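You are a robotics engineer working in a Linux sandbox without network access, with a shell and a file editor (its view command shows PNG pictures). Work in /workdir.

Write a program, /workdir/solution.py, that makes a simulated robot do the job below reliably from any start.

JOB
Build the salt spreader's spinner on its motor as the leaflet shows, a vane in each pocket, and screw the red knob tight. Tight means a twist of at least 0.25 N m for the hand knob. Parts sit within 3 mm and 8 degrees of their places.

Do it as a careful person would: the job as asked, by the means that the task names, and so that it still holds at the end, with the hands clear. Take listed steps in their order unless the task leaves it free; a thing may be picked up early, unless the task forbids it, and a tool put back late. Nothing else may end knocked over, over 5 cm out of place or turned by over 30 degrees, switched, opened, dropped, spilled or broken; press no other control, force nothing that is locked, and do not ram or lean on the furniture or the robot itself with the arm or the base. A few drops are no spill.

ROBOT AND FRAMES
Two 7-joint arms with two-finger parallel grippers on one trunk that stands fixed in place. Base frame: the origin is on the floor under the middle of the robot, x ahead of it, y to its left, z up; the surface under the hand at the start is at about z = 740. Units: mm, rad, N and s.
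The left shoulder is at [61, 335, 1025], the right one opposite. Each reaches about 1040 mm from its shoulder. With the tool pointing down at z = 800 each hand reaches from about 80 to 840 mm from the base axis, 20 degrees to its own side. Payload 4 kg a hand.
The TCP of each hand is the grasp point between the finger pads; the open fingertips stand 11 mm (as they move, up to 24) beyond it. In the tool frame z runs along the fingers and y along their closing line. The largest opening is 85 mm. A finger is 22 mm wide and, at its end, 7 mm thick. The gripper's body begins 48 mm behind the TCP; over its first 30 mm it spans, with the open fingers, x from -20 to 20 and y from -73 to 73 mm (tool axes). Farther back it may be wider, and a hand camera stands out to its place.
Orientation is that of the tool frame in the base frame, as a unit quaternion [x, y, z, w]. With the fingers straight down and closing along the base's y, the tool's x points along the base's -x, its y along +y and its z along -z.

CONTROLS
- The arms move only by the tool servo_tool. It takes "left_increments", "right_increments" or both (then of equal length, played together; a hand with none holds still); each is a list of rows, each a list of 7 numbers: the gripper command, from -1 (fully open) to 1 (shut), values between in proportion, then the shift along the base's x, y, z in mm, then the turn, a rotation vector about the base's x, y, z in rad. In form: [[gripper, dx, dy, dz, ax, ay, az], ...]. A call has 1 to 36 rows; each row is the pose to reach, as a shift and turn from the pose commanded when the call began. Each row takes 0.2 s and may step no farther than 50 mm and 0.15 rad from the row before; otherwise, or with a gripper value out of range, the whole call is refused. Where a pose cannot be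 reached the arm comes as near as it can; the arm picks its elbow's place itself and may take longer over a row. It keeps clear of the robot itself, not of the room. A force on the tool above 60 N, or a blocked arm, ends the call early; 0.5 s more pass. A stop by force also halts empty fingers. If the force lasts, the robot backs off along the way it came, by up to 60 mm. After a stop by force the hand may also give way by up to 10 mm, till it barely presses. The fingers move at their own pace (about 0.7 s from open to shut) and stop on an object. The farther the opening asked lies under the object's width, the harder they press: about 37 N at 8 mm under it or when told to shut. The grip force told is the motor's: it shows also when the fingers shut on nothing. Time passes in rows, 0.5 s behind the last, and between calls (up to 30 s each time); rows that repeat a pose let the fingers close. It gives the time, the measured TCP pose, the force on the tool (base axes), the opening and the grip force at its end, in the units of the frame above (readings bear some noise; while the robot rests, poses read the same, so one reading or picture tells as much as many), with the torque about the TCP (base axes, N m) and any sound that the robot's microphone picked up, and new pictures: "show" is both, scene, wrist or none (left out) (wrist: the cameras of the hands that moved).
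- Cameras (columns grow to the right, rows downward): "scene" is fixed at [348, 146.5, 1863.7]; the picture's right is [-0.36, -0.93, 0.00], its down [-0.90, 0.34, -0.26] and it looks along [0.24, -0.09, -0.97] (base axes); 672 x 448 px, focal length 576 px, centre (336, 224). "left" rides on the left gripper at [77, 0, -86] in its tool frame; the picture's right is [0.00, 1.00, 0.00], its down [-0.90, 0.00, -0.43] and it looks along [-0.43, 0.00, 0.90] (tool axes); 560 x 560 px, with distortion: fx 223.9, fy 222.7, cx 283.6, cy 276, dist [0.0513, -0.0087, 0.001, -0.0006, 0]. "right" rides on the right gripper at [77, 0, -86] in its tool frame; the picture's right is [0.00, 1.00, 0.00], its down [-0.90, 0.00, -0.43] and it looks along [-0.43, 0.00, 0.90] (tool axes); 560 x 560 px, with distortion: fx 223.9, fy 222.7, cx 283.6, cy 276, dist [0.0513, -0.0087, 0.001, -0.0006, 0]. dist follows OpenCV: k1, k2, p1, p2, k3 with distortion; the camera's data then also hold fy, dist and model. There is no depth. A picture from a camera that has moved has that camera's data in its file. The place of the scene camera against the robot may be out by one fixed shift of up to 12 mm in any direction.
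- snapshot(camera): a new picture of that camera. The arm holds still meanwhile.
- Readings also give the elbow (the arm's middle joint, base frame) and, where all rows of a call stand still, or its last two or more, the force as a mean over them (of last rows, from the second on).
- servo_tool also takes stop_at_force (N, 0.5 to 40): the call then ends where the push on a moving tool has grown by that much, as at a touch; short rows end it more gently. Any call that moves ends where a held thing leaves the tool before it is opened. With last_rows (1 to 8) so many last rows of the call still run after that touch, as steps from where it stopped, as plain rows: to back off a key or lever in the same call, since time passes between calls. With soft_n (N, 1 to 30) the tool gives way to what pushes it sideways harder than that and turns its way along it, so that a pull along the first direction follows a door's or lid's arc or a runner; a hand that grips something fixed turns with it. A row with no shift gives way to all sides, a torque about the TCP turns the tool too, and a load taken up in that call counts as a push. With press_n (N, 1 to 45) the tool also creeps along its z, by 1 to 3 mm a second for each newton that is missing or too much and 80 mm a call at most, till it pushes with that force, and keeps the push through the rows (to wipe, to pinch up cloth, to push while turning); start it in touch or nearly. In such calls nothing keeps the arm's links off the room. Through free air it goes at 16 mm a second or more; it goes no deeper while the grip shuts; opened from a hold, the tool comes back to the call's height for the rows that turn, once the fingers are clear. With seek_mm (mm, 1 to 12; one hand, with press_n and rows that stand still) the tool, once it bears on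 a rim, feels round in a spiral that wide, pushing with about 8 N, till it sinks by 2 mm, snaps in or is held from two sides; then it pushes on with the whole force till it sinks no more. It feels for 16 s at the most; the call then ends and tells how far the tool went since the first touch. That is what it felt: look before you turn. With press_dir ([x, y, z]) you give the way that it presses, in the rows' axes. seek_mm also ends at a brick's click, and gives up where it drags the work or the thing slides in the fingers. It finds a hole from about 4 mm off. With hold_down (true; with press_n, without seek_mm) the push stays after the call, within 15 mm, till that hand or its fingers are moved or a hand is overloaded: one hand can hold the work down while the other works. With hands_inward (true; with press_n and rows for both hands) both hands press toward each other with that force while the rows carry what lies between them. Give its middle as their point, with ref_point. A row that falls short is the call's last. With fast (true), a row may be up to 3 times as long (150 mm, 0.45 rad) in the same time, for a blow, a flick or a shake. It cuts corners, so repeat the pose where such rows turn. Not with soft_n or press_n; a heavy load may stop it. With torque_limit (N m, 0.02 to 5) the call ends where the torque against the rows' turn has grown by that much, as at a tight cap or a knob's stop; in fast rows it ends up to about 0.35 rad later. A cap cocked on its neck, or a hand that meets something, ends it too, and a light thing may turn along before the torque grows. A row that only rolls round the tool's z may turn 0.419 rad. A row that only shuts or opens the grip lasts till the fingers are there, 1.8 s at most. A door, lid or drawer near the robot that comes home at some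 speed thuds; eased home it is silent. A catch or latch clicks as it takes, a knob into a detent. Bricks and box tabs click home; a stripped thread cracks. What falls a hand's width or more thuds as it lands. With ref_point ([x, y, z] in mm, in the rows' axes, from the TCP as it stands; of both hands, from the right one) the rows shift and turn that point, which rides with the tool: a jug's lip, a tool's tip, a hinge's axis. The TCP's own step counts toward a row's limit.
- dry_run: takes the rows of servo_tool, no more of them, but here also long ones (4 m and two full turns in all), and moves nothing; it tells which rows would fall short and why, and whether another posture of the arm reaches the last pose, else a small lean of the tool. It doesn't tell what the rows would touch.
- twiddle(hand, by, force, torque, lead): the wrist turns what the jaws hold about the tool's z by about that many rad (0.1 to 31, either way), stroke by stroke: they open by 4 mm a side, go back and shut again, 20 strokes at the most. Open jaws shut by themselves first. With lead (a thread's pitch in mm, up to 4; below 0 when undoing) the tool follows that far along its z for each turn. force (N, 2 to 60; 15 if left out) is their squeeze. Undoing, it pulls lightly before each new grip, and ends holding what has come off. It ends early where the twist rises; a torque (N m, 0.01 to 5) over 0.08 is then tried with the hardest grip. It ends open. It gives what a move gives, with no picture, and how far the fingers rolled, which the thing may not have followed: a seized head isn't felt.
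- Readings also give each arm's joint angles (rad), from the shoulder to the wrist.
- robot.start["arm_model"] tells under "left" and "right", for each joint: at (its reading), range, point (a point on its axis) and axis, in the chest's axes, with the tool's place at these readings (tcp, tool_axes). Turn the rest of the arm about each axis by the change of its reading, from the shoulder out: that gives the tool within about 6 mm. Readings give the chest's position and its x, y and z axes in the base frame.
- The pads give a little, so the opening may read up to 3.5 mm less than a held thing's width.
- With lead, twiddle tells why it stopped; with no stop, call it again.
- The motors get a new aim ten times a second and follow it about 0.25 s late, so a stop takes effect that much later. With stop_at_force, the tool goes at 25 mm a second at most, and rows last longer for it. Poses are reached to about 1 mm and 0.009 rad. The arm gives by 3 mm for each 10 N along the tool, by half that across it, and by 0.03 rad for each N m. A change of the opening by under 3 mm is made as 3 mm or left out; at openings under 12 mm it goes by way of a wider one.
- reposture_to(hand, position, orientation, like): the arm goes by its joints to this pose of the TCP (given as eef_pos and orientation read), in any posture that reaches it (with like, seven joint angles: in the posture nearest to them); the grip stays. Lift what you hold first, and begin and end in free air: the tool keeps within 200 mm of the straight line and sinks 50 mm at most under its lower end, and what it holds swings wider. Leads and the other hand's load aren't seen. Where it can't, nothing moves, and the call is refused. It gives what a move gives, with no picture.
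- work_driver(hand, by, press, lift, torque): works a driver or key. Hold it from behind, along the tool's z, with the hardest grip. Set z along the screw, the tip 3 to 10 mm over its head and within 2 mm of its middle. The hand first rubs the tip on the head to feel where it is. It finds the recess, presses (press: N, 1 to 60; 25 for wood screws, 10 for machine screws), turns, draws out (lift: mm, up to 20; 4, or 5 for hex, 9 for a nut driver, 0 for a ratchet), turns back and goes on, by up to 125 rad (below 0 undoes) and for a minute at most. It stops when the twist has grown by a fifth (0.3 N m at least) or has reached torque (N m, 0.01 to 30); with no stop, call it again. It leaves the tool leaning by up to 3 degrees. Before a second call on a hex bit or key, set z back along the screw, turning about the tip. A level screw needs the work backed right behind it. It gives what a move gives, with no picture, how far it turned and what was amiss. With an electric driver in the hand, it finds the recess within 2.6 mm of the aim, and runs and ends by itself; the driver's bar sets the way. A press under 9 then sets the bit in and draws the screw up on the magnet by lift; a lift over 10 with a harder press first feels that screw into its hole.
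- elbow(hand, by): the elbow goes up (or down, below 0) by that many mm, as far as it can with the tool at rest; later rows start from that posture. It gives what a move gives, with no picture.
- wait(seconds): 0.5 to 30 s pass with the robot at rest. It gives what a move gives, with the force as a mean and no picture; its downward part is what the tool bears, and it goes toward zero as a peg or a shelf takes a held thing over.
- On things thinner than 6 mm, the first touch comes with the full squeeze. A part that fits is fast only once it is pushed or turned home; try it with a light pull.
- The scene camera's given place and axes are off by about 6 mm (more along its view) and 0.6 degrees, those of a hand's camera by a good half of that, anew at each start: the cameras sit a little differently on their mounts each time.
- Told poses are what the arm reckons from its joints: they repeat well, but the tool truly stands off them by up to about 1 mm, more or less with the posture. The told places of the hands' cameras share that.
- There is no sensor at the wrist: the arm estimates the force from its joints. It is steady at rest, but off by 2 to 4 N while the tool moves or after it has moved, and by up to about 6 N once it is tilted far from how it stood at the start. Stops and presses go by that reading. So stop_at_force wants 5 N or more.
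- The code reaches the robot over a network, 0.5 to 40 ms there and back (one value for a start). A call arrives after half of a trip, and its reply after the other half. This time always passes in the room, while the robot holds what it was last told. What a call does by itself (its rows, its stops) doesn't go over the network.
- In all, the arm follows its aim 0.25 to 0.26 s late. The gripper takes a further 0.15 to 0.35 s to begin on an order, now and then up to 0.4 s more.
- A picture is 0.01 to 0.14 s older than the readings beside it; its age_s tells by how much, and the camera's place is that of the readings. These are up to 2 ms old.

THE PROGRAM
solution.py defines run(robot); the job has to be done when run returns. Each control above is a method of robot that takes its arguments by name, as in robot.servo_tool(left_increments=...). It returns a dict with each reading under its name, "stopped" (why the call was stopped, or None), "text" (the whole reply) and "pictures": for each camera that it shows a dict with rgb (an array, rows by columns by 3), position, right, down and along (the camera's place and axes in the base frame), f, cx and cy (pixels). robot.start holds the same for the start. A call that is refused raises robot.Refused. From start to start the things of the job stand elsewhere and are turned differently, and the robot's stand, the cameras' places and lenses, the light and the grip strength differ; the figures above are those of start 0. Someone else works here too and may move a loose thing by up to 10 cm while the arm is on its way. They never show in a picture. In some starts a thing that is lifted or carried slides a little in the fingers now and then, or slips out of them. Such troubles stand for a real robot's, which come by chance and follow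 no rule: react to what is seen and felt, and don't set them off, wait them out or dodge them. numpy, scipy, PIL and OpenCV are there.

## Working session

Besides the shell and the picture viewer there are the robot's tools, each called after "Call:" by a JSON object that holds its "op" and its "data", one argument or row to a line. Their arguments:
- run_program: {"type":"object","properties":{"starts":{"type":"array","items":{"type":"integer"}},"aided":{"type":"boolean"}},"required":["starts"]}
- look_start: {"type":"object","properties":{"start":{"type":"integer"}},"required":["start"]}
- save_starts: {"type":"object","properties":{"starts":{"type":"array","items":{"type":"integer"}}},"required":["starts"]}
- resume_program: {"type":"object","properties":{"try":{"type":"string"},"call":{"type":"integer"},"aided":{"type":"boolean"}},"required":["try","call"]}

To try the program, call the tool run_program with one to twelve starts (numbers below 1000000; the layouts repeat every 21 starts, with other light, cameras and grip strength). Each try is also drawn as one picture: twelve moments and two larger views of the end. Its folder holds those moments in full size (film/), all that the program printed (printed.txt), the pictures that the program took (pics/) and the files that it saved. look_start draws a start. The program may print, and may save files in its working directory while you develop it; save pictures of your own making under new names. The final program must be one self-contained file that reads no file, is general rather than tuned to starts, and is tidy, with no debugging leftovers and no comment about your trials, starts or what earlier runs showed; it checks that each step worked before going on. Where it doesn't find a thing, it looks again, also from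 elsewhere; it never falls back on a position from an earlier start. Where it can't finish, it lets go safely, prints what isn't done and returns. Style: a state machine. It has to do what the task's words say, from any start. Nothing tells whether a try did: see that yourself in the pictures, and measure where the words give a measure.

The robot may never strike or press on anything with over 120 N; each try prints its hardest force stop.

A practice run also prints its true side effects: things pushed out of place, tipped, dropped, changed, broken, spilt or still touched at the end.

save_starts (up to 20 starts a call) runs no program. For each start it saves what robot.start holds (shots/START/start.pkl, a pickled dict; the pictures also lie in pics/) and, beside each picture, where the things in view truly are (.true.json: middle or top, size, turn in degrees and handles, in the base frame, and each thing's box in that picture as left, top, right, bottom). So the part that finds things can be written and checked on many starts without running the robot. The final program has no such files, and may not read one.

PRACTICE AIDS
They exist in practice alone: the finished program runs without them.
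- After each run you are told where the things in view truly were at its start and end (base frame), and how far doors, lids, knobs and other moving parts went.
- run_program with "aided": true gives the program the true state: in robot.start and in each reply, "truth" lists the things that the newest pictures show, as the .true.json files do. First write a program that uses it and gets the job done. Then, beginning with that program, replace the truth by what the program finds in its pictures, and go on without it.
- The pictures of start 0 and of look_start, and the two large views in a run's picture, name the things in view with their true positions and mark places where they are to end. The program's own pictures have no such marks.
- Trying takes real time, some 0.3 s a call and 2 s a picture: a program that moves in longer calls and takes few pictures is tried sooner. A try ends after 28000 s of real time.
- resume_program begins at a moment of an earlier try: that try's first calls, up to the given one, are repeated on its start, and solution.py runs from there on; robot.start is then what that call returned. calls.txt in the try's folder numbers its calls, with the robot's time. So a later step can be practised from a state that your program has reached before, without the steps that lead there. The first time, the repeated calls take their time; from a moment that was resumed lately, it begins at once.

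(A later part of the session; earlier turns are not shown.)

```bash
cd /workdir && cat src/d_hand.py
```

```text
# ---------------------------------------------------------------- the hands

MAX_GAP = 85.0
WRIST_BACK = 309.5      # from the TCP back to the wrist's middle
SHOULDERS = {"left": np.array([60.0, 333.0, 1025.0]), "right": np.array([60.0, -333.0, 1025.0])}
EASY_JOINTS = {"left": [0.1, 0.35, -0.55, 1.35, 0.2, 1.5, 2.5], "right": [-0.5, 0.3, -1.1, 1.4, 0.27, 1.6, 2.5]}
THREAD_PITCH, KNOB_TORQUE = 1.25, 0.5


class Setback(Exception):
    """A step did not go as planned and has to be thought over."""


class Stance:
    """Where a hand is to be: the TCP, the camera side's heading (not wrapped) and the fingers' lean."""

    def __init__(self, t, heading, lean):
        self.t, self.heading, self.lean = np.array(t, float), heading, lean

    @property
    def pose(self):
        return Pose(self.t, tool_axes(self.heading, self.lean))

    def shifted(self, by):
        return Stance(self.t + by, self.heading, self.lean)

    def raised(self, by):
        return self.shifted(UP * by)

    def at_height(self, z):
        return self.raised(z - self.t[2])

    def straightened(self):
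        return Stance(self.t, self.heading, 0.1)

    def toward(self, other, share):
        return Stance(self.t + share * (other.t - self.t), self.heading + share * (other.heading - self.heading),
                      self.lean + share * (other.lean - self.lean))


def looking_at(point, distance, heading, lean):
    """The stance from which the hand's camera looks straight at the point."""
    return Stance(np.asarray(point) - tool_axes(heading, lean) @ CAMERA.out([0, 0, distance]), heading, lean)


def in_steps(stances, pace):
    """The way from the first stance through the others, cut into steps of at most pace mm."""
    way = []
    for last, stance in zip(stances, stances[1:]):
        turn = np.hypot(stance.heading - last.heading, stance.lean - last.lean)
        count = int(np.ceil(max(np.linalg.norm(stance.t - last.t) / pace, turn / 0.125) - 0.01))
        way += [last.toward(stance, (i + 1) / count) for i in range(count)] + [stance] * (count > 0)
    return way or stances[-1:]


class Hand:
    """One arm with its gripper and camera."""

    def __init__(self, robot, side):
        self.robot, self.side = robot, side
        self.sign = 1 if side == "right" else -1
        self.heading = self.sign * PI
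        self.grip = -1.0
        self.mount = np.zeros(6)
        self.motor = None       # the motor's pose as this arm reckons it
        self.fell_short = False
        self.read(robot.start)

    def read(self, reply):
        side = self.side
        self.pose = Pose(reply[side + "_eef_pos"], Rotation.from_quat(reply[side + "_orientation"]).as_matrix())
        self.aim = self.pose
        self.gap = float(reply[side + "_finger_gap"])
        self.squeeze = float(reply[side + "_grasp_force"])
        self.torque = float(reply[side + "_wrist_torque"][2])
        self.joints = np.array(reply[side + "_joint angles"], float)
        closing = self.pose.R[:, 1]
        self.heading += wrap(np.arctan2(closing[0], -closing[1]) - self.heading)
        return reply

    @property
    def stance(self):
        return Stance(self.pose.t, self.heading, float(np.arctan2(self.pose.R[2, 0], -self.pose.R[2, 2])))

    def wrist(self, stance):
        """The way from the shoulder to the wrist in that stance."""
        return stance.t - WRIST_BACK * stance.pose.R[:, 2] - SHOULDERS[self.side]

    def stretch(self, stance):
        """How far the wrist is from the shoulder in that stance, and how much it has to bend."""
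        wrist = self.wrist(stance)
        reach = np.linalg.norm(wrist)
        return reach, np.arccos(wrist @ stance.pose.R[:, 2] / reach) - np.arccos(min(reach / 735, 1))

    def can_pass(self, stance):
        reach, bend = self.stretch(stance)
        return 290 < reach < 733 and bend < 1.92

    def strain(self, stance):
        """How awkward that stance is for the arm; infinite if it is out of reach."""
        (reach, bend), turn = self.stretch(stance), self.sign * stance.heading
        from_trunk = flat_distance(self.wrist(stance) + SHOULDERS[self.side], (0, 0))
        if not (320 < reach < 730 and bend < 1.85 and -2.0 < turn < 3.4 and from_trunk > 230):
            return np.inf
        cramps = np.array([(reach - 685) / 15, (400 - reach) / 30, min((0.4 - bend) / 0.2, 2)])
        return (np.maximum(cramps, 0) ** 2).sum() + 0.25 * (turn - 0.8) ** 2

    def send(self, poses, **options):
        """Plays these poses as rows. Returns why the call was stopped, or None."""
        rows = [[self.grip, *map(float, pose.t - self.aim.t), *map(float, rot_vector(pose.R @ self.aim.R.T))]
                for pose in poses]
        reply = self.read(self.robot.servo_tool(**{self.side + "_increments": rows}, **options))
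        if not reply["stopped"] and "press_n" not in options and np.linalg.norm(self.pose.t - poses[-1].t) < 6:
            self.aim = poses[-1]
        return reply["stopped"]

    def move(self, *stances, pace=40.0, **options):
        """Moves through the stances. Returns why it was stopped, or None."""
        way = in_steps([self.stance, *stances], pace)
        while way:
            turned = np.abs([stance.heading - self.heading for stance in way[:36]])
            count = int(np.argmax(np.append(turned, PI) > 2.8))
            stopped = self.send([stance.pose for stance in way[:count]], **options)
            if stopped or self.misses(way[count - 1], 8):
                return stopped
            way = way[count:]
        return None

    def go(self, *stances, **options):
        """Moves through free air and makes sure that the hand arrives."""
        stopped = self.move(*stances, **options)
        if not stopped and self.misses(stances[-1], 1.7) and not self.misses(stances[-1], 12):
            self.aim = self.pose        # pressing leaves the arm's aim off its place
            stopped = self.move(stances[-1], **options)
        if stopped or self.misses(stances[-1], 5):
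            self.fell_short = not stopped
            raise Setback(f"the {self.side} hand did not get through: {stopped or 'out of reach'}")

    def misses(self, stance, by):
        error = self.pose.inverse() @ stance.pose
        return max(np.linalg.norm(error.t), 100 * np.linalg.norm(rot_vector(error.R))) > by

    def feel_in(self, width):
        """Presses down lightly and feels round for the hole."""
        return self.send([self.aim] * 3, press_n=9, press_dir=[0, 0, -1], seek_mm=width)

    def scrape(self, by, **options):
        """Presses down lightly while the hand slides that way."""
        poses = [stance.pose for stance in in_steps([self.stance, self.stance.shifted(by)], 1.0)]
        return self.send(poses, press_n=7, press_dir=[0, 0, -1], **options)

    def twiddle(self, way):
        """Turns a knob down (1) or up (-1) its thread for some strokes. Returns why that was stopped, or None."""
        reply = self.read(self.robot.twiddle(hand=self.side, by=31 * way, lead=THREAD_PITCH * way, force=25,
                                             torque=KNOB_TORQUE if way > 0 else 1.5))
        self.grip = 1 - 2 * self.gap / MAX_GAP if self.squeeze < 2 else 1.0
        return reply["stopped"]

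    def finds_tight(self):
        """Grips the knob and turns it a little further. True if it bears the full twist."""
        self.set_gap(0)
        slack = self.torque
        stopped = self.move(Stance(self.pose.t, self.heading - 0.2, 0), torque_limit=KNOB_TORQUE)
        return self.squeeze > 2 and ("torque" in (stopped or "") or abs(self.torque - slack) > 0.35)

    def set_gap(self, gap):
        grip = float(np.clip(1 - 2 * gap / MAX_GAP, -1, 1))
        if grip != self.grip:
            self.grip = grip
            self.send([self.aim] * 2)

    @property
    def wound_up(self):
        """Whether the arm has got into a posture that does not reach the whole bench."""
        return self.fell_short or abs(self.joints[0] - EASY_JOINTS[self.side][0]) > 2.0 or self.joints[5] < -0.3

    def unwind(self, stance):
        """Goes to that stance by the joints, in the easy posture."""
        self.fell_short = False
        reply = self.robot.reposture_to(hand=self.side, position=stance.t.tolist(), like=EASY_JOINTS[self.side],
                                        orientation=Rotation.from_matrix(stance.pose.R).as_quat().tolist())
        self.heading = stance.heading
        self.read(reply)

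    def look(self):
        picture = self.robot.snapshot(camera=self.side)["pictures"][self.side]
        return View(picture, self.pose.t, self.gap, self.mount)
```

```bash
cd /workdir && cat src/e_planning.py
```

```text
# ---------------------------------------------------------------- the bench

COUNTS = {"disc": 1, "cone": 1, "knob": 1, "seal": 1, "washer": 1, "agitator": 1, "hub": 1, "vane": 4}
FARTHEST_SIGHT = 520.0


class Bench:
    """What is known of the things on the bench."""

    def __init__(self):
        self.motor = self.leaflet = None
        self.loose, self.built = [], {}

    def things(self, but=None):
        every = (self.motor, self.leaflet, *self.built.values(), *self.loose)
        return [thing for thing in every if thing not in (None, but)]

    def sure(self):
        return [thing for thing in self.things() if not thing.doubted]

    def ready(self, kind):
        return [thing for thing in self.loose if thing.kind == kind and not thing.doubted]

    def missing(self, held=None):
        """The kinds of which fewer parts are known than the job has."""
        away = [thing.kind for thing in (*self.built.values(), held) if thing]
        return [kind for kind, count in COUNTS.items() if len(self.ready(kind)) + away.count(kind) < count]

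    def notice(self, view, held=None, wanted=None):
        """Checks the loose parts against the picture, and looks in it for those that are missing."""
        for thing in list(self.loose):
            self.check(view, thing, [*self.things(thing), *filter(None, [held])], thing is wanted)
        for kind in self.missing(held):
            for thing in find(view, kind, [*self.sure(), *filter(None, [held])]):
                thing.seen_from = np.linalg.norm(thing.pose.t - view.camera.t)
                if thing.seen_from < FARTHEST_SIGHT:
                    self.add(thing)

    def check(self, view, thing, others, wanted):
        """Measures a known part anew, or doubts it if the picture should show it and does not."""
        distance = np.linalg.norm(thing.pose.t - view.camera.t)
        share = shown_share(view, thing, others)[0]
        if not wanted and (distance > FARTHEST_SIGHT or share < 0.6 or not thing.on_table):
            return
        seen = place_roughly(view, Thing(thing.kind, thing.pose), 9, others=others)
        refine([view], seen, ON_TABLE, others, (4, 3, 2, 2, 1.5, 1.5))
        if believable(view, seen, others, 0.3, 0.08 if wanted else 0.0):
            if distance < thing.seen_from + 60 or flat_distance(seen.pose.t, thing.pose.t) > 4:
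                thing.pose = Pose([*seen.pose.t[:2], thing.pose.t[2]], seen.pose.R)
                thing.score, thing.seen_from = seen.score, distance
            thing.doubted = False
        elif wanted or share > 0.85:
            thing.doubted = True

    def add(self, thing):
        """Takes a newly found part for the doubted one that it overlaps, or else for the nearest of its kind."""
        self.loose = [old for old in self.loose if not overlaps(thing, old)]
        if thing.kind not in self.missing() or sum(t.kind == thing.kind for t in self.things()) >= COUNTS[thing.kind]:
            doubted = [old for old in self.loose if old.doubted and old.kind == thing.kind]
            if doubted:
                self.loose.remove(min(doubted, key=lambda old: flat_distance(old.pose.t, thing.pose.t)))
        self.loose.append(thing)


# ---------------------------------------------------------------- planning

def clearance(poses, balls, obstacles):
    """The least room between the obstacles and the balls that ride on these poses."""
    centres = np.concatenate([pose.out(balls[:, :3]) for pose in poses])
    radii = np.tile(balls[:, 3], len(poses))
    if (centres[:, 2] - radii).min() < TABLE_Z + 0.5:
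        return -10.0
    least = 60.0
    for thing in obstacles:
        local = thing.pose.into(centres)
        near = np.linalg.norm(local, axis=1) - radii < np.hypot(thing.shape.radius, thing.shape.height) + least
        if near.any():
            least = min(least, (thing.shape.distance(local[near]) - radii[near]).min())
    return least


def load_balls(kind, held):
    """Balls in the tool frame that outline a held part."""
    points = np.vstack([SHAPES[kind].all_edges[::3, :3], SHAPES[kind].core])
    return np.c_[held.out(points), np.ones(len(points))]


def within_reach(hand, stance):
    """The stance, drawn toward the shoulder as far as the arm needs."""
    wrist = hand.wrist(stance)
    allowed = np.sqrt(max(722 ** 2 - wrist[2] ** 2, 1.0))
    return stance.shifted(np.append(wrist[:2], 0) * min(allowed / np.hypot(*wrist[:2]) - 1, 0))


def ways(start, goal, axis):
    """Ways from start to goal that rise in one place, cross over and sink in another."""
    def outward(end):
        away = np.append(unit(end.t[:2] - axis[:2]), 0)
        return [end.shifted(away * by) for by in (0, 35, 70, 110)]

    risers = outward(start) + [start.toward(goal, share) for share in np.arange(0.1, 0.95, 0.1)]
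    yield [goal]
    for z in np.unique(np.maximum(TABLE_Z + np.array([0, 130, 200, 260, 330]), max(start.t[2], goal.t[2]))):
        for riser, sinker in itertools.product(risers, outward(goal)):
            yield [riser.at_height(start.t[2]), riser.at_height(z), sinker.at_height(z), sinker, goal]
        around = start.toward(goal, 0.5).shifted([-150, 0, 0])
        yield [start.at_height(z), around.at_height(z), goal.at_height(z), goal]
        yield [start.at_height(z).straightened(), goal.at_height(z).straightened(), goal]


def route(hand, goal, balls, obstacles, axis, loaded=False):
    """The stances by which the hand gets to the goal, clear of the obstacles. A load is kept low."""
    start = hand.stance

    def length(way):
        points = np.array([stance.t for stance in (start, *way)])
        heights = (points[1:, 2] + points[:-1, 2]) / 2 - TABLE_Z
        return np.linalg.norm(np.diff(points, axis=0), axis=1) @ (heights if loaded else np.ones(len(way)))

    wanted = min(18.0, *(clearance([end.pose], balls, obstacles) - 1 for end in (start, goal)))
    options = [[within_reach(hand, stance) for stance in way[:-1]] + [goal] for way in ways(start, goal, axis)]
    best = (min(wanted, 1.0), None)
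    for way in sorted(options, key=length):
        steps = in_steps([start, *way], 15.0)
        if all(map(hand.can_pass, steps[2:])):
            room = clearance([step.pose for step in steps], balls, obstacles)
            if room >= wanted:
                return way
            best = max(best, (room, way), key=lambda option: option[0])
    if best[1] is None:
        raise Setback(f"no clear way for the {hand.side} hand")
    return best[1]


class Grip:
    """How a kind of part that stands on the table is taken, so that it can be fitted."""

    def __init__(self, width, band, leans, turn=0.0, every=None):
        self.width = width          # between the pads
        self.band = band            # the heights on the part that the pads may cover
        self.leans = leans          # the best one first
        self.turn, self.every = turn, every     # headings against the part's yaw; any if every is None

    def stance(self, thing, heading, lean):
        """The stance in which the pads cover the band, their lower corner at its foot."""
        low, high = self.band
        middle, slope = (high - low) / 2, np.tan(max(lean, 1e-3))
        ahead = (min(middle / slope, 2 * PAD_HALF / np.cos(lean) - middle * slope) - middle * slope) / 2
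        corner = thing.pose.t + UP * low - ahead * np.array([np.cos(heading), np.sin(heading), 0])
        return Stance(corner - tool_axes(heading, lean) @ [-PAD_HALF, 0, fingertip(self.width)], heading, lean)


GRIPS = {"seal": Grip(42, (2, 10), (0.58, 0.5)),
         "hub": Grip(52, (2.5, 20), (0.58, 0.5)),
         "disc": Grip(35.6, (11.5, 24), (0.47, 0.55)),
         "vane": Grip(11.4, (11, 28), (0.2, 0.35, 0.5, 0.05), every=PI),
         "cone": Grip(58, (4, 15.5), (0.4, 0.3, 0.5)),
         "agitator": Grip(32, (6, 18), (0.5, 0.35, 0.62), turn=PI / 4, every=PI / 2),
         "washer": Grip(34, (1.8, 8), (0.5, 0.35, 0.62)),
         "knob": Grip(38, (10, 28), (0.0,), every=PI / 3)}
# Where a part can be pinched however it lies: the width, the height on its axis, the pads' bearing (any if None).
PINCHES = {"seal": [(42, 6, None)], "hub": [(52, 10, None)], "disc": [(35.6, 19, None)], "cone": [(58, 9, None)],
           "vane": [(11.4, 19, PI / 2), (47.4, 19, 0.0)], "agitator": [(32, 9, PI / 4), (32, 9, -PI / 4)],
           "washer": [(34, 5, None)], "knob": [(39, 23, None)]}
PINCH_LEANS = (-0.7, -0.35, 0.0, 0.3, 0.6, 0.9, 1.2)
SLACK = 13.0            # how much wider than the part the fingers open
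HOVER = 55.0            # how high over a grasp the hand stops to look


class Plan:
    """How a hand takes a part: its stance, the width between its pads and the way in which it lifts."""

    def __init__(self, hand, part, pick, width, cost, away=UP * HOVER):
        self.hand, self.part, self.pick, self.width, self.cost, self.away = hand, part, pick, width, cost, away
        self.seen = part.pose       # the pose for which the stance was made
        self.spot = None            # a free spot on the table, if the part is not to go to its seat yet

    @property
    def held(self):
        return self.pick.pose.inverse() @ self.seen

    def follow(self):
        """Moves the stance with the part, which has been seen anew."""
        pose, pick = self.part.pose, self.pick
        turn = rot_vector(pose.R @ self.seen.R.T)[2]
        self.pick = Stance(pose.t + rot_z(turn) @ (pick.t - self.seen.t), pick.heading + turn, pick.lean)
        self.seen = pose


def headings(first, step):
    return [heading for heading in first + step * np.arange(-int(7 / step), int(7 / step) + 1) if abs(heading) < 3.4]


def upright_lean(held):
    """The lean of the fingers at which the held part is upright."""
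    return float(np.arctan2(held.R[0, 2], -held.R[2, 2]))


def grips(hand, part):
    """The ways to take a standing part for fitting."""
    grip = GRIPS[part.kind]
    turns = headings(part.pose.yaw + grip.turn, grip.every) if grip.every else headings(0.0, PI / 12)
    for (rank, lean), heading in itertools.product(enumerate(grip.leans), turns):
        yield Plan(hand, part, grip.stance(part, heading, lean), grip.width, 1.5 * rank)


def on_shaft(part, motor):
    return flat_distance(part.middle, motor.t) < 8


def pinches(hand, part):
    """The ways to take a part however it lies. The pads close level and across its axis, so a lean can right it."""
    threaded = on_shaft(part, hand.motor)
    for width, height, bearing in PINCHES[part.kind]:
        across = np.cross(part.pose.R[:, 2], UP) if bearing is None else part.pose.R @ rot_z(bearing)[:, 0]
        if abs(across[2]) > 0.35:
            continue
        turns = headings(np.arctan2(across[0], -across[1]), PI if np.linalg.norm(across) > 0.15 else PI / 8)
        leans = (0.0,) if threaded and part.kind == "knob" else PINCH_LEANS
        for heading, lean, margin in itertools.product(turns, leans, (9, 6, 4, 2.5)):
            axes = tool_axes(heading, lean)
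            on_pad = [np.sign(lean) * (margin - PAD_HALF), 0, fingertip(width) - margin]
            pick = Stance(part.pose.out([0, 0, height]) - axes @ on_pad, heading, lean)
            righting = upright_lean(pick.pose.inverse() @ part.pose)
            cost = 6 * abs(righting - np.clip(righting, PINCH_LEANS[0], PINCH_LEANS[-1]))
            cost += 1.5 * abs(lean - 0.3) + 9 / margin + 10 * abs(across[2])
            if threaded:
                yield Plan(hand, part, pick, width, cost, UP * max(TABLE_Z + STUD_TOP + 14 - part.pose.t[2], HOVER))
            else:
                yield Plan(hand, part, pick, width, cost)
                yield Plan(hand, part, pick, width, cost + 1, -90 * axes[:, 2])


def effort(hand, stance, away, gap, obstacles, least_room=1.0):
    """The cost of coming into that stance from further away; infinite if it can't be done."""
    strain = max(hand.strain(stance), hand.strain(stance.shifted(away)))
    if strain == np.inf:
        return strain
    shares = np.linspace(0, 1, int(np.linalg.norm(away) / 18) + 2)
    room = clearance([stance.shifted(share * away).pose for share in shares], hand_balls(gap), obstacles)
    return strain + (max(12 - room, 0) / 4) ** 2 if room > least_room else np.inf


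def pick_effort(plan, obstacles, spare=1.0):
    """The cost of taking the part that way with some room to spare. It is higher where the camera can't see it."""
    part, tool = plan.part, plan.pick.pose
    if in_hand_body(tool.into(part.pose.out(part.shape.all_edges[:, :3])), plan.width + 6, spare).any():
        return np.inf
    cost = effort(plan.hand, plan.pick, plan.away, plan.width + SLACK, obstacles, 2 * spare)
    if cost == np.inf or clearance([tool], hand_balls(plan.width), obstacles) < max(spare, -0.5):
        return np.inf
    lift = [part.pose.shifted(share * plan.away) for share in np.linspace(0.25, 1, 6)]
    apart = [other for other in obstacles if flat_distance(other.pose.t, part.middle) > 8]
    if clearance(lift, load_balls(part.kind, Pose()), apart) < spare - 3.5:
        return np.inf
    return cost + 4 * (hidden_share(tool.out(CAMERA.t) + plan.away, part, apart) > 0)


def hidden_share(eye, thing, others):
    points = thing.pose.out(thing.shape.core[::1 + len(thing.shape.core) // 12])
    hidden = [hides(other, points, unit(eye - points)) for other in others if other is not thing]
    return np.any(hidden, axis=0).mean()


def placing(held, target, heading, period=None):
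    """The stance, near that heading, which brings the held part upright to the target."""
    lean = upright_lean(held)
    if period:
        heading += wrap(target.yaw - Pose(R=tool_axes(heading, lean) @ held.R).yaw, period)
    return Stance(target.t - tool_axes(heading, lean) @ held.t, heading, lean)


def setting_down(plan, held, heading):
    """The stance in which the held part touches down on its spot, as nearly upright as the hand can hold it."""
    lean = float(np.clip(upright_lean(held), PINCH_LEANS[0], PINCH_LEANS[-1]))
    axes = tool_axes(heading, lean)
    balls = np.vstack([hand_balls(plan.width) + [0, 0, 0, 1.5], load_balls(plan.part.kind, held) * [1, 1, 1, 0]])
    foot = plan.spot - axes @ held.t
    return Stance([*foot[:2], TABLE_Z - (balls[:, :3] @ axes[2] - balls[:, 3]).min()], heading, lean)


def best_release(plan, held, step, bench):
    """The cost, and the stance from which the held part best comes down on its spot or its seat."""
    if plan.spot is None:
        seat, rise = step.place(plan.hand.motor, bench), step.rise
        period = None if step.kind == "knob" else SHAPES[step.kind].period
        options = [placing(held, seat, heading, period) for heading in headings(seat.yaw, period or PI / 4)]
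    else:
        options, rise = [setting_down(plan, held, heading) for heading in headings(0.0, PI / 6)], HOVER
    costs = [effort(plan.hand, stance, UP * rise, plan.width + SLACK, bench.things(plan.part)) for stance in options]
    return min(costs), options[int(np.argmin(costs))].raised(rise)


def best_plan(plans, step, bench, failures, spot=None):
    """The cheapest of the plans that bring their part to its seat, or to the spot if there is one; or None."""
    def least_cost(plan):
        hand = plan.hand
        plan.spot = spot
        plan.cost += 4 * max(hand.sign * plan.part.pose.t[1] + 20, 0) / 100
        plan.cost += 5 * sum(side == hand.side and abs(plan.pick.heading - failed) < 0.4 for side, failed in failures)
        return plan.cost + hand.strain(plan.pick)

    best, lowest = None, np.inf
    for least, plan in sorted(((least_cost(plan), plan) for plan in plans), key=lambda pair: pair[0]):
        if least >= lowest:
            break
        plan.cost += pick_effort(plan, bench.things(plan.part))
        if plan.cost < lowest:
            plan.cost += best_release(plan, plan.held, step, bench)[0] / 2
        if plan.cost < lowest:
            best, lowest = plan, plan.cost
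    return best


def free_spot(bench, part):
    """A place near the part, well clear of the spinner and of everything else."""
    spots = lattice(np.arange(430, 621, 10.0), np.arange(-380, 381, 10.0), [TABLE_Z])
    room = np.min([thing.shape.distance(thing.pose.into(spots + 5 * UP)) for thing in bench.things(part)], axis=0)
    room = np.minimum(room, np.linalg.norm(spots - bench.motor.pose.t, axis=1) - 130) - part.shape.radius
    return spots[np.argmax(6 * np.minimum(room, 55) - np.linalg.norm(spots - part.pose.t, axis=1))]


def viewing_cost(hand, stance, thing, obstacles):
    cost = effort(hand, stance, np.zeros(3), hand.gap, obstacles)
    return cost if cost == np.inf else cost + 8 * hidden_share(stance.pose.out(CAMERA.t), thing, obstacles)


def side_view(hand, part, obstacles):
    """A stance from which the camera sees the part's flank."""
    def cost(stance):
        across = abs(np.cos(stance.heading - part.pose.yaw)) if part.kind == "vane" else 0.0
        return viewing_cost(hand, stance, part, obstacles) + 6 * across + abs(stance.heading - hand.heading)

    return min((looking_at(part.middle, distance, heading, -0.3)
                for heading in headings(0.0, PI / 12) for distance in (190, 230)), key=cost)


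def views_round(hand, point, distance, obstacles):
    """Up to four stances from which the camera sees the place round the point, from directions well apart."""
    place = Thing("hub", Pose(point - 8 * UP))
    options = [looking_at(point, distance, heading, lean)
               for heading in headings(0.0, PI / 6) for lean in (0.44, 0.1, -0.3, -0.6)]
    costs = np.array([viewing_cost(hand, stance, place, obstacles) for stance in options])
    sides = unit(np.array([stance.pose.out(CAMERA.t) for stance in options]) - point)
    chosen = []
    while len(chosen) < 4 and costs.min() < 30:
        best = int(costs.argmin())
        chosen.append(options[best])
        costs += 16 * np.exp(-np.linalg.norm(sides - sides[best], axis=1) ** 2 / 0.3)
    return sorted(chosen, key=lambda stance: stance.heading, reverse=hand.sign * hand.heading > 0.7)
```

```bash
cd /workdir && cat src/f_job.py
```

```text
# ---------------------------------------------------------------- the job

class Step:
    """A step of the leaflet: a part and the height of its foot over the table when it sits."""

    def __init__(self, kind, seat, pocket=None):
        self.kind, self.seat, self.pocket = kind, seat, pocket
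        self.name = kind if pocket is None else f"vane {pocket + 1}"
        self.entry = POCKET_DEPTH if kind == "vane" else max(SHAFT_TOP - seat, 0)     # where its fit begins
        self.rise = 40.0 if kind == "vane" else STUD_TOP + 14 - seat                  # where it is clear

    def place(self, motor, bench):
        if self.pocket is None:
            return motor @ upright(0, 0, self.seat)
        turn = rot_z(self.pocket * PI / 2)
        return bench.built["disc"].pose @ Pose(turn @ [POCKET_MIDDLE, 0, DISC_FACE - POCKET_DEPTH], turn)


STEPS = [Step("seal", 45), Step("hub", 55), Step("disc", 75), *(Step("vane", 78, pocket) for pocket in (0, 1, 2, 3)),
         Step("cone", 84), Step("agitator", 118), Step("washer", 136), Step("knob", 144)]

PARKED = {"left": Stance([370, 400, 1010], -2.4, 0.1), "right": Stance([370, -400, 1010], 2.4, 0.1)}
# Heading, lean and distance of the pictures by which a camera is set against the motor.
MOTOR_VIEWS = [(3.0, -0.3, 260), (1.6, 0.15, 245), (1.57, 0.58, 210), (0, 0.58, 210), (0, 0.3, 250)]
# Points of the table under which the right hand looks for things, and its heading; the left hand mirrors them.
LOOKOUTS = [(450, -200, 0.0), (660, -260, 0.0), (400, -20, 0.0), (500, -330, -1.2), (560, -330, 1.4), (560, -180, 3.0)]
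TRIES_PER_STEP = 10
BETWEEN_FINGERS = np.array([4, 4, 0.1, 1e-4, 1e-4, 0.2])


class State(enum.Enum):
    FIND_MOTOR = enum.auto()
    SET_CAMERAS = enum.auto()
    SURVEY = enum.auto()
    CHOOSE = enum.auto()
    APPROACH = enum.auto()
    GRASP = enum.auto()
    CARRY = enum.auto()
    SET_DOWN = enum.auto()
    SLIDE_ON = enum.auto()
    SEAT_VANE = enum.auto()
    SCREW = enum.auto()
    CHECK = enum.auto()
    RECOVER = enum.auto()
    SEARCH = enum.auto()
    FINISH = enum.auto()
    END = enum.auto()


class Job:
    """The state machine. Each state is the method of its name, which returns the next state."""

    def __init__(self, robot):
        self.robot = robot
        self.hands = [Hand(robot, "right"), Hand(robot, "left")]
        self.hand = self.hands[0]   # the hand at work
        self.bench = Bench()
        self.steps = list(STEPS)
        self.plan = None
        self.held = None            # the pose of the plan's part in the tool frame, while it is held
        self.lost = None            # a part that has to be searched for, at its last known place
        self.tight = False
        self.tries, self.failures = 0, []

    def run(self, state=State.FIND_MOTOR):
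        while state is not State.END:
            try:
                state = getattr(self, state.name.lower())()
            except (Setback, self.robot.Refused) as setback:
                print(f"{state.name}: {setback}")
                self.tries += 1
                if state is State.FINISH:
                    break
                state = State.RECOVER if self.tries < TRIES_PER_STEP + 4 else State.FINISH
        if self.steps:
            print("Not done:", ", ".join(step.name for step in self.steps))
        else:
            print("The spinner is built and its knob is tight.")

    # ------------------------------------------------------------ helpers

    @property
    def step(self):
        return self.steps[0]

    @property
    def seat(self):
        return self.step.place(self.hand.motor, self.bench)

    def carried(self):
        """The held part where it is now, or None."""
        if self.held is None:
            return None
        self.plan.part.pose = self.hand.pose @ self.held
        return self.plan.part

    def still_held(self):
        return -5.5 < self.hand.gap - self.plan.width < 4.5 and self.hand.squeeze > 2

    def make_sure_it_is_held(self):
        if not self.still_held():
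            raise Setback(f"the {self.plan.part.kind} is not in the fingers")

    def let_go(self):
        part = self.carried()
        self.held = None
        self.hand.set_gap(self.plan.width + SLACK)
        return part

    def take_over(self, hand):
        """Sets that hand to work, with the other one out of its way."""
        for other in self.hands:
            if other is not hand and np.linalg.norm(other.pose.t - PARKED[other.side].t) > 20:
                self.hand = other
                self.travel(PARKED[other.side])
        self.hand = hand

    def travel(self, goal):
        """Takes the hand to the goal by a clear way. An arm that is wound up is first unwound where it parks."""
        hand, parked = self.hand, PARKED[self.hand.side]
        if hand.fell_short or hand.wound_up and self.held is None:
            self.steer(Stance(parked.t, hand.heading, parked.lean), hand.move)
            if hand.pose.t[2] > parked.t[2] - 40:
                hand.unwind(parked)
        self.steer(goal, hand.go)

    def steer(self, goal, move):
        hand, loaded = self.hand, self.held is not None
        balls = hand_balls(hand.gap)
        if loaded:
            balls = np.vstack([balls, load_balls(self.plan.part.kind, self.held)])
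        axis = self.bench.motor.pose.t if self.bench.motor else goal.t
        move(*route(hand, goal, balls, self.bench.things(), axis, loaded), pace=22.0 if loaded else 40.0)

    def look_from(self, stance):
        self.travel(stance)
        return self.hand.look()

    def lookouts(self):
        """Pictures of the bench from one place after the other."""
        for (x, y, heading), hand in itertools.product(LOOKOUTS, self.hands):
            stance = looking_at((x, hand.sign * y, TABLE_Z), 340, hand.sign * heading, 0.44)
            if hand.strain(stance) < np.inf:
                self.take_over(hand)
                yield self.look_from(stance)

    # ------------------------------------------------------------ getting to know the bench

    def find_motor(self):
        pictures = self.robot.start["pictures"]
        first = [View(pictures[hand.side], hand.pose.t, hand.gap, hand.mount) for hand in self.hands]
        for hand, view in zip(self.hands, first):
            hand.mount = mount_from_pads(view)
            if abs(hand.joints[0] - EASY_JOINTS[hand.side][0]) > 1.4:
                hand.unwind(hand.stance)
        for view in itertools.chain(first, self.lookouts()):
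            found = find(view, "motor")
            if found:
                self.bench.motor = found[0]
                return State.SET_CAMERAS
        print("The motor was not found.")
        return State.FINISH

    def set_cameras(self):
        """Sets each hand's camera, and its idea of the motor's place, by pictures from five sides."""
        bench = self.bench
        for hand in self.hands[::-1]:
            self.take_over(hand)
            shaft = bench.motor.pose.out([0, 0, 100])
            views = [self.look_from(within_reach(hand, looking_at(shaft, distance, hand.sign * heading, lean)))
                     for heading, lean, distance in MOTOR_VIEWS]
            motor = Thing("motor", upright(*bench.motor.pose.t[:2], TABLE_Z, bench.motor.pose.yaw))
            hand.mount = calibrate(hand.mount, views, [(view, motor) for view in views], (7, 5, 4, 3, 2, 2, 1.5, 1.5))
            if np.mean([Outline.of(view, motor).support(motor.pose) for view in views]) < 0.6:
                raise Setback("the pictures of the motor don't agree")
            hand.motor, bench.motor = upright(*motor.pose.t, motor.pose.yaw), motor
            for view in views[::-1]:
                bench.leaflet = bench.leaflet or find_leaflet(view)
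            for view in views[::-2]:
                bench.notice(view)
        return State.SURVEY

    def survey(self):
        """Looks from place after place till every part that is still needed is known."""
        bench, views = self.bench, self.lookouts()
        while bench.missing() or not bench.leaflet:
            view = next(views, None)
            if view is None:
                break
            bench.leaflet = bench.leaflet or find_leaflet(view)
            bench.notice(view)
        if bench.ready(self.step.kind):
            return State.CHOOSE
        doubted = [part for part in bench.loose if part.kind == self.step.kind]
        self.lost = doubted[0] if doubted else Thing(self.step.kind, bench.motor.pose)
        return State.SEARCH

    # ------------------------------------------------------------ taking a part

    def choose(self):
        """Picks the next part and the way to take it. One that has fallen or is hard to get at is first set aside."""
        self.plan = None
        if not self.steps or self.tries >= TRIES_PER_STEP:
            return State.FINISH
        bench, step = self.bench, self.step
        parts = bench.ready(step.kind)
        if not parts:
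            return State.SURVEY
        astray = [part for part in parts if not part.on_table] or self.under_spinner()
        if not astray:
            plans = [plan for hand in self.hands for part in parts for plan in grips(hand, part)]
            self.plan = best_plan(plans, step, bench, self.failures)
        for part in astray or parts:
            plans = (plan for hand in self.hands for plan in pinches(hand, part))
            self.plan = self.plan or best_plan(plans, step, bench, self.failures, free_spot(bench, part))
        if self.plan is None:
            self.lost = (astray or parts)[0]
            self.tries += 2
            raise Setback(f"no way to take the {self.lost.kind}")
        return State.APPROACH

    def under_spinner(self):
        """Before the disc goes on, the loose parts that it and its vanes would put out of easy reach."""
        motor = self.bench.motor

        def hemmed_in(part):
            toward = 6 * unit(part.pose.t - motor.pose.t)
            spinner = [motor] + [Thing("disc", motor.pose.shifted(UP * z + toward)) for z in (75, 87, 99)]
            return all(pick_effort(plan, spinner) > 6 for hand in self.hands for plan in grips(hand, part))

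        return [part for part in self.bench.loose if self.step.kind == "disc" != part.kind and not part.doubted
                and flat_distance(part.pose.t, motor.pose.t) < 190 and hemmed_in(part)]

    def approach(self):
        """Goes over the part and looks at it from close by."""
        plan, part = self.plan, self.plan.part
        self.take_over(plan.hand)
        self.hand.set_gap(plan.width + SLACK)
        stood = part.on_table
        self.bench.notice(self.look_from(plan.pick.shifted(plan.away)), wanted=part if stood else None)
        if part.doubted or part not in self.bench.loose:
            print(f"The {part.kind} is not where it was.")
            self.tries += 0.5
            return State.CHOOSE
        self.aim_at_part()
        return State.GRASP

    def aim_at_part(self):
        plan = self.plan
        plan.follow()
        if pick_effort(plan, self.bench.things(plan.part), spare=-1.0) == np.inf:
            raise Setback(f"no room to take the {plan.part.kind} this way")

    def grasp(self):
        plan, hand, part = self.plan, self.hand, self.plan.part
        hand.go(plan.pick.shifted(0.7 * plan.away), pace=15)
        hand.go(plan.pick, pace=5, stop_at_force=10)
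        if part.on_table:
            self.sight_between_fingers()
        hand.set_gap(plan.width - 4.5 if part.kind == "seal" else 0)
        self.make_sure_it_is_held()
        self.bench.loose.remove(part)
        if part.kind == "vane" and plan.spot is None:
            part.pose = Pose(part.pose.t, rot_z(wrap(hand.heading - part.pose.yaw, PI)) @ part.pose.R)
        self.held = hand.pose.inverse() @ part.pose
        self.held.t[1] = 0.0
        if part.kind == "knob" and on_shaft(part, hand.motor):
            self.unscrew()
        hand.go(hand.stance.shifted(plan.away), pace=12)
        return State.CARRY

    def sight_between_fingers(self):
        part, view = self.plan.part, self.hand.look()
        seen = refine([view], place_roughly(view, Thing(part.kind, part.pose), 5), BETWEEN_FINGERS)
        if not believable(view, seen, least_shown=0.2, leeway=0.16):
            raise Setback(f"the {part.kind} is not between the fingers")
        part.pose = seen.pose
        self.aim_at_part()
        if self.hand.misses(self.plan.pick, 1.7):
            self.hand.go(self.plan.pick, pace=2)

    def unscrew(self):
        self.tight = False
        for _ in range(5):
            if self.hand.twiddle(-1):
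                break
        self.hand.set_gap(0)

    # ------------------------------------------------------------ putting it in its place

    def carry(self):
        plan = self.plan
        cost, stance = best_release(plan, self.held, self.step, self.bench)
        if cost == np.inf:
            raise Setback(f"the {plan.part.kind} can't be set down as it is held")
        self.travel(stance)
        self.make_sure_it_is_held()
        if plan.spot is not None:
            return State.SET_DOWN
        return {"knob": State.SCREW, "vane": State.SEAT_VANE}.get(plan.part.kind, State.SLIDE_ON)

    def set_down(self):
        """Sets the part on its free spot, and looks how it has come to rest."""
        plan, hand = self.plan, self.hand
        self.tries += 0.5
        down = setting_down(plan, self.held, hand.heading)
        hand.go(down.raised(HOVER - 15), pace=15)
        hand.move(down.raised(-0.5), pace=4, stop_at_force=8)
        self.make_sure_it_is_held()
        part = self.let_go()
        if part.pose.tilt > 0.15:
            hand.set_gap(MAX_GAP)
        hand.go(hand.stance.raised(HOVER), pace=15)
        if plan.seen.tilt > 0.01 or part.pose.tilt > 0.05:
            self.lost = part
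            return State.SEARCH
        part.pose, part.seen_from = upright(*part.pose.t[:2], TABLE_Z, part.pose.yaw), np.inf
        self.bench.loose.append(part)
        self.bench.notice(hand.look(), wanted=part)
        return State.CHOOSE

    def sight_in_hand(self):
        """Looks how the part lies in the fingers now, and returns the picture."""
        hand, part = self.hand, self.carried()
        view, level = hand.look(), rot_z(hand.heading)
        spin = 0.005 if part.kind in ("vane", "knob") else 0.15
        sink = 0.2 if part.kind == "vane" else 1.5      # the pocket's edges below it mislead about a vane's height
        kept = refine([view], Thing(part.kind, part.pose), np.array([0.3, 0.3, 0.2, 0.003, 0.003, 0.005]), axes=level)
        slid = place_roughly(view, Thing(part.kind, part.pose), 6)
        refine([view], slid, np.array([4, 0.4, sink, 0.003, 0.005, spin]), reaches=(4, 3, 2, 2, 1.5, 1.5), axes=level)
        seen = slid if slid.score > kept.score + 0.06 else kept
        if seen.score < 0.45:
            raise Setback(f"the {part.kind} does not lie well in the fingers")
        self.held = hand.pose.inverse() @ seen.pose
        return view

    def line_up(self):
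        """Brings the part right over its seat. Returns the stance in which it sits."""
        hand = self.hand
        seated = placing(self.held, self.seat, hand.heading, self.plan.part.shape.period)
        hand.go(seated.at_height(hand.pose.t[2]))
        return seated

    def lower(self, seated):
        """Lowers the part till it bears, slowly where its fit begins. Returns how much too high it stands."""
        hand, entry = self.hand, self.step.entry
        for height, pace, force in ((entry + 5, 4, 8), (max(entry - 7, -2), 1.5, 8), (-2, 4, 14)):
            if hand.pose.t[2] - seated.t[2] > height + 2.5:
                if hand.move(seated.raised(height), pace=pace, stop_at_force=force):
                    break
        self.make_sure_it_is_held()
        return hand.pose.t[2] - seated.t[2]

    def slide_on(self):
        """Lowers the part down the shaft, feeling for the way in where it catches."""
        hand, step = self.hand, self.step
        self.sight_in_hand()
        seated = self.line_up()
        for _ in range(2):
            if self.lower(seated) < np.clip(step.entry - 12, 2.5, 7):
                return State.CHECK
            hand.feel_in(3)
            seated = hand.stance.at_height(seated.t[2])
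        if self.lower(seated) < max(step.entry - 10, 9):
            return State.CHECK
        raise Setback(f"the {step.kind} does not go on")

    def seat_vane(self):
        """Lowers the vane into its pocket and slides it against each end wall, so that both its ends drop in."""
        hand = self.hand
        hand.go(hand.stance.raised(22 - self.step.rise), pace=12)
        self.sight_disc(self.sight_in_hand())
        if self.lower(self.line_up()) > 4:
            hand.feel_in(3)
        outward, middle = self.seat.R[:, 0], hand.pose.t
        for way in (-outward, outward):
            hand.scrape(16 * way, stop_at_force=12)
            hand.scrape((middle - hand.pose.t) * [1, 1, 0])
        return State.CHECK

    def sight_disc(self, *views):
        """Measures the disc anew, as it has some play on the shaft."""
        disc = self.bench.built["disc"]
        others = [*self.bench.things(disc), *filter(None, [self.carried()])]
        spread = np.array([2, 2, 1, 0.005, 0.005, 0.08])
        seen = refine(views, Thing("disc", disc.pose), spread, others, (6, 4, 3, 2, 1.5, 1.5))
        if seen.score < 0.6:
            raise Setback("the disc does not show")
        disc.pose = upright(*seen.pose.t, seen.pose.yaw)

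    def screw(self):
        """Sets the knob on the stud and turns it down, stroke by stroke, till it bears the full twist."""
        hand = self.hand
        self.sight_in_hand()
        seated = placing(self.held, self.seat, hand.heading)
        hand.go(seated.raised(self.step.rise - 8), pace=5)
        hand.move(seated, pace=1.5, stop_at_force=6)
        self.make_sure_it_is_held()
        for _ in range(7):
            stopped = hand.twiddle(1)
            hand.go(Stance(seated.t, hand.heading, 0), pace=3)
            if stopped:
                self.tight = hand.finds_tight()
                if self.tight:
                    return State.CHECK
        raise Setback("the knob does not draw tight")

    def check(self):
        """Lets go, draws back and looks from above and from the side whether the part sits."""
        hand, step, bench = self.hand, self.step, self.bench
        part = self.let_go()
        bench.loose.append(part)
        hand.go(hand.stance.raised(max(step.rise, 45)), pace=12)
        views = [hand.look(), self.look_from(side_view(hand, part, bench.things()))]
        if step.kind == "vane":
            self.sight_disc(*views)
        sight_on_seat(views, part, self.seat, bench.things(part))
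        if not self.tick_off(part):
            raise Setback(f"the {step.kind} does not sit")
        return State.CHOOSE

    def tick_off(self, part):
        """Counts the step as done if the part sits at its seat."""
        step = self.step
        ends = [[0, 0, 0]] if step.pocket is None else [[-34, 0, 0], [34, 0, 0]]
        error = min((part.pose.out(order) - self.seat.out(ends) for order in (ends, ends[::-1])), key=np.linalg.norm)
        print("check", step.name, error.ravel(), part.score)
        if part.score < 0.55 or np.abs(error[:, :2]).max() > 3.2 or not -6 < error[:, 2].max() < 3.5:
            return False
        if part.kind != step.kind or step.kind == "knob" and not self.tight:
            return False
        self.bench.loose.remove(part)
        self.bench.built[step.name] = part
        self.steps.pop(0)
        self.tries, self.failures = 0, []
        return True

    # ------------------------------------------------------------ setbacks and the end

    def recover(self):
        """Backs off. A part that is still held is tried again, or set aside for a new grip; any other is sought."""
        plan, hand = self.plan, self.hand
        holding = self.held is not None and self.still_held()
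        if plan and not holding:
            self.lost = self.carried() or plan.part
            self.held = None
            hand.set_gap(max(plan.width + SLACK, hand.gap))
        self.back_off()
        if plan:
            self.failures.append((hand.side, plan.pick.heading))
        if holding:
            if len(self.failures) > 1 and not hand.fell_short:
                plan.spot = free_spot(self.bench, self.carried())
            return State.CARRY
        if self.bench.motor is None:
            return State.FINISH
        if any(hand.motor is None for hand in self.hands):
            return State.SET_CAMERAS
        return State.SEARCH if self.lost else State.CHOOSE

    def back_off(self):
        """Draws the hand back along the way by which it came to a part, or else up and clear of the shaft."""
        plan, hand = self.plan, self.hand
        if plan and np.linalg.norm(hand.pose.t - plan.pick.t) < np.linalg.norm(plan.away) - 5:
            hand.move(plan.pick.shifted(plan.away), pace=10)
        elif plan and flat_distance(hand.pose.t, hand.motor.t) < 30:
            hand.move(hand.stance.at_height(max(TABLE_Z + STUD_TOP + 45, hand.pose.t[2])), pace=8)
        else:
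            hand.move(hand.stance.raised(30), pace=10)

    def look_round(self, point, distance):
        """Pictures of the place round the point from several sides."""
        hand = self.hand if abs(point[1]) < 60 else self.hands[int(point[1] > 0)]
        self.take_over(hand)
        hand.set_gap(MAX_GAP)
        return [self.look_from(stance) for stance in views_round(hand, point, distance, self.bench.things())]

    def search(self):
        return State.FINISH

    def finish(self):
        """Puts down what is still held, and takes both hands clear."""
        if self.held is not None:
            self.hand.move(self.hand.stance.at_height(TABLE_Z + 15), pace=4, stop_at_force=8)
            self.let_go()
            self.back_off()
        for hand in (self.hand, *self.hands):
            self.hand = hand
            if np.linalg.norm(hand.pose.t - PARKED[hand.side].t) > 20:
                self.travel(PARKED[hand.side])
        return State.END


def run(robot):
    Job(robot).run()
```

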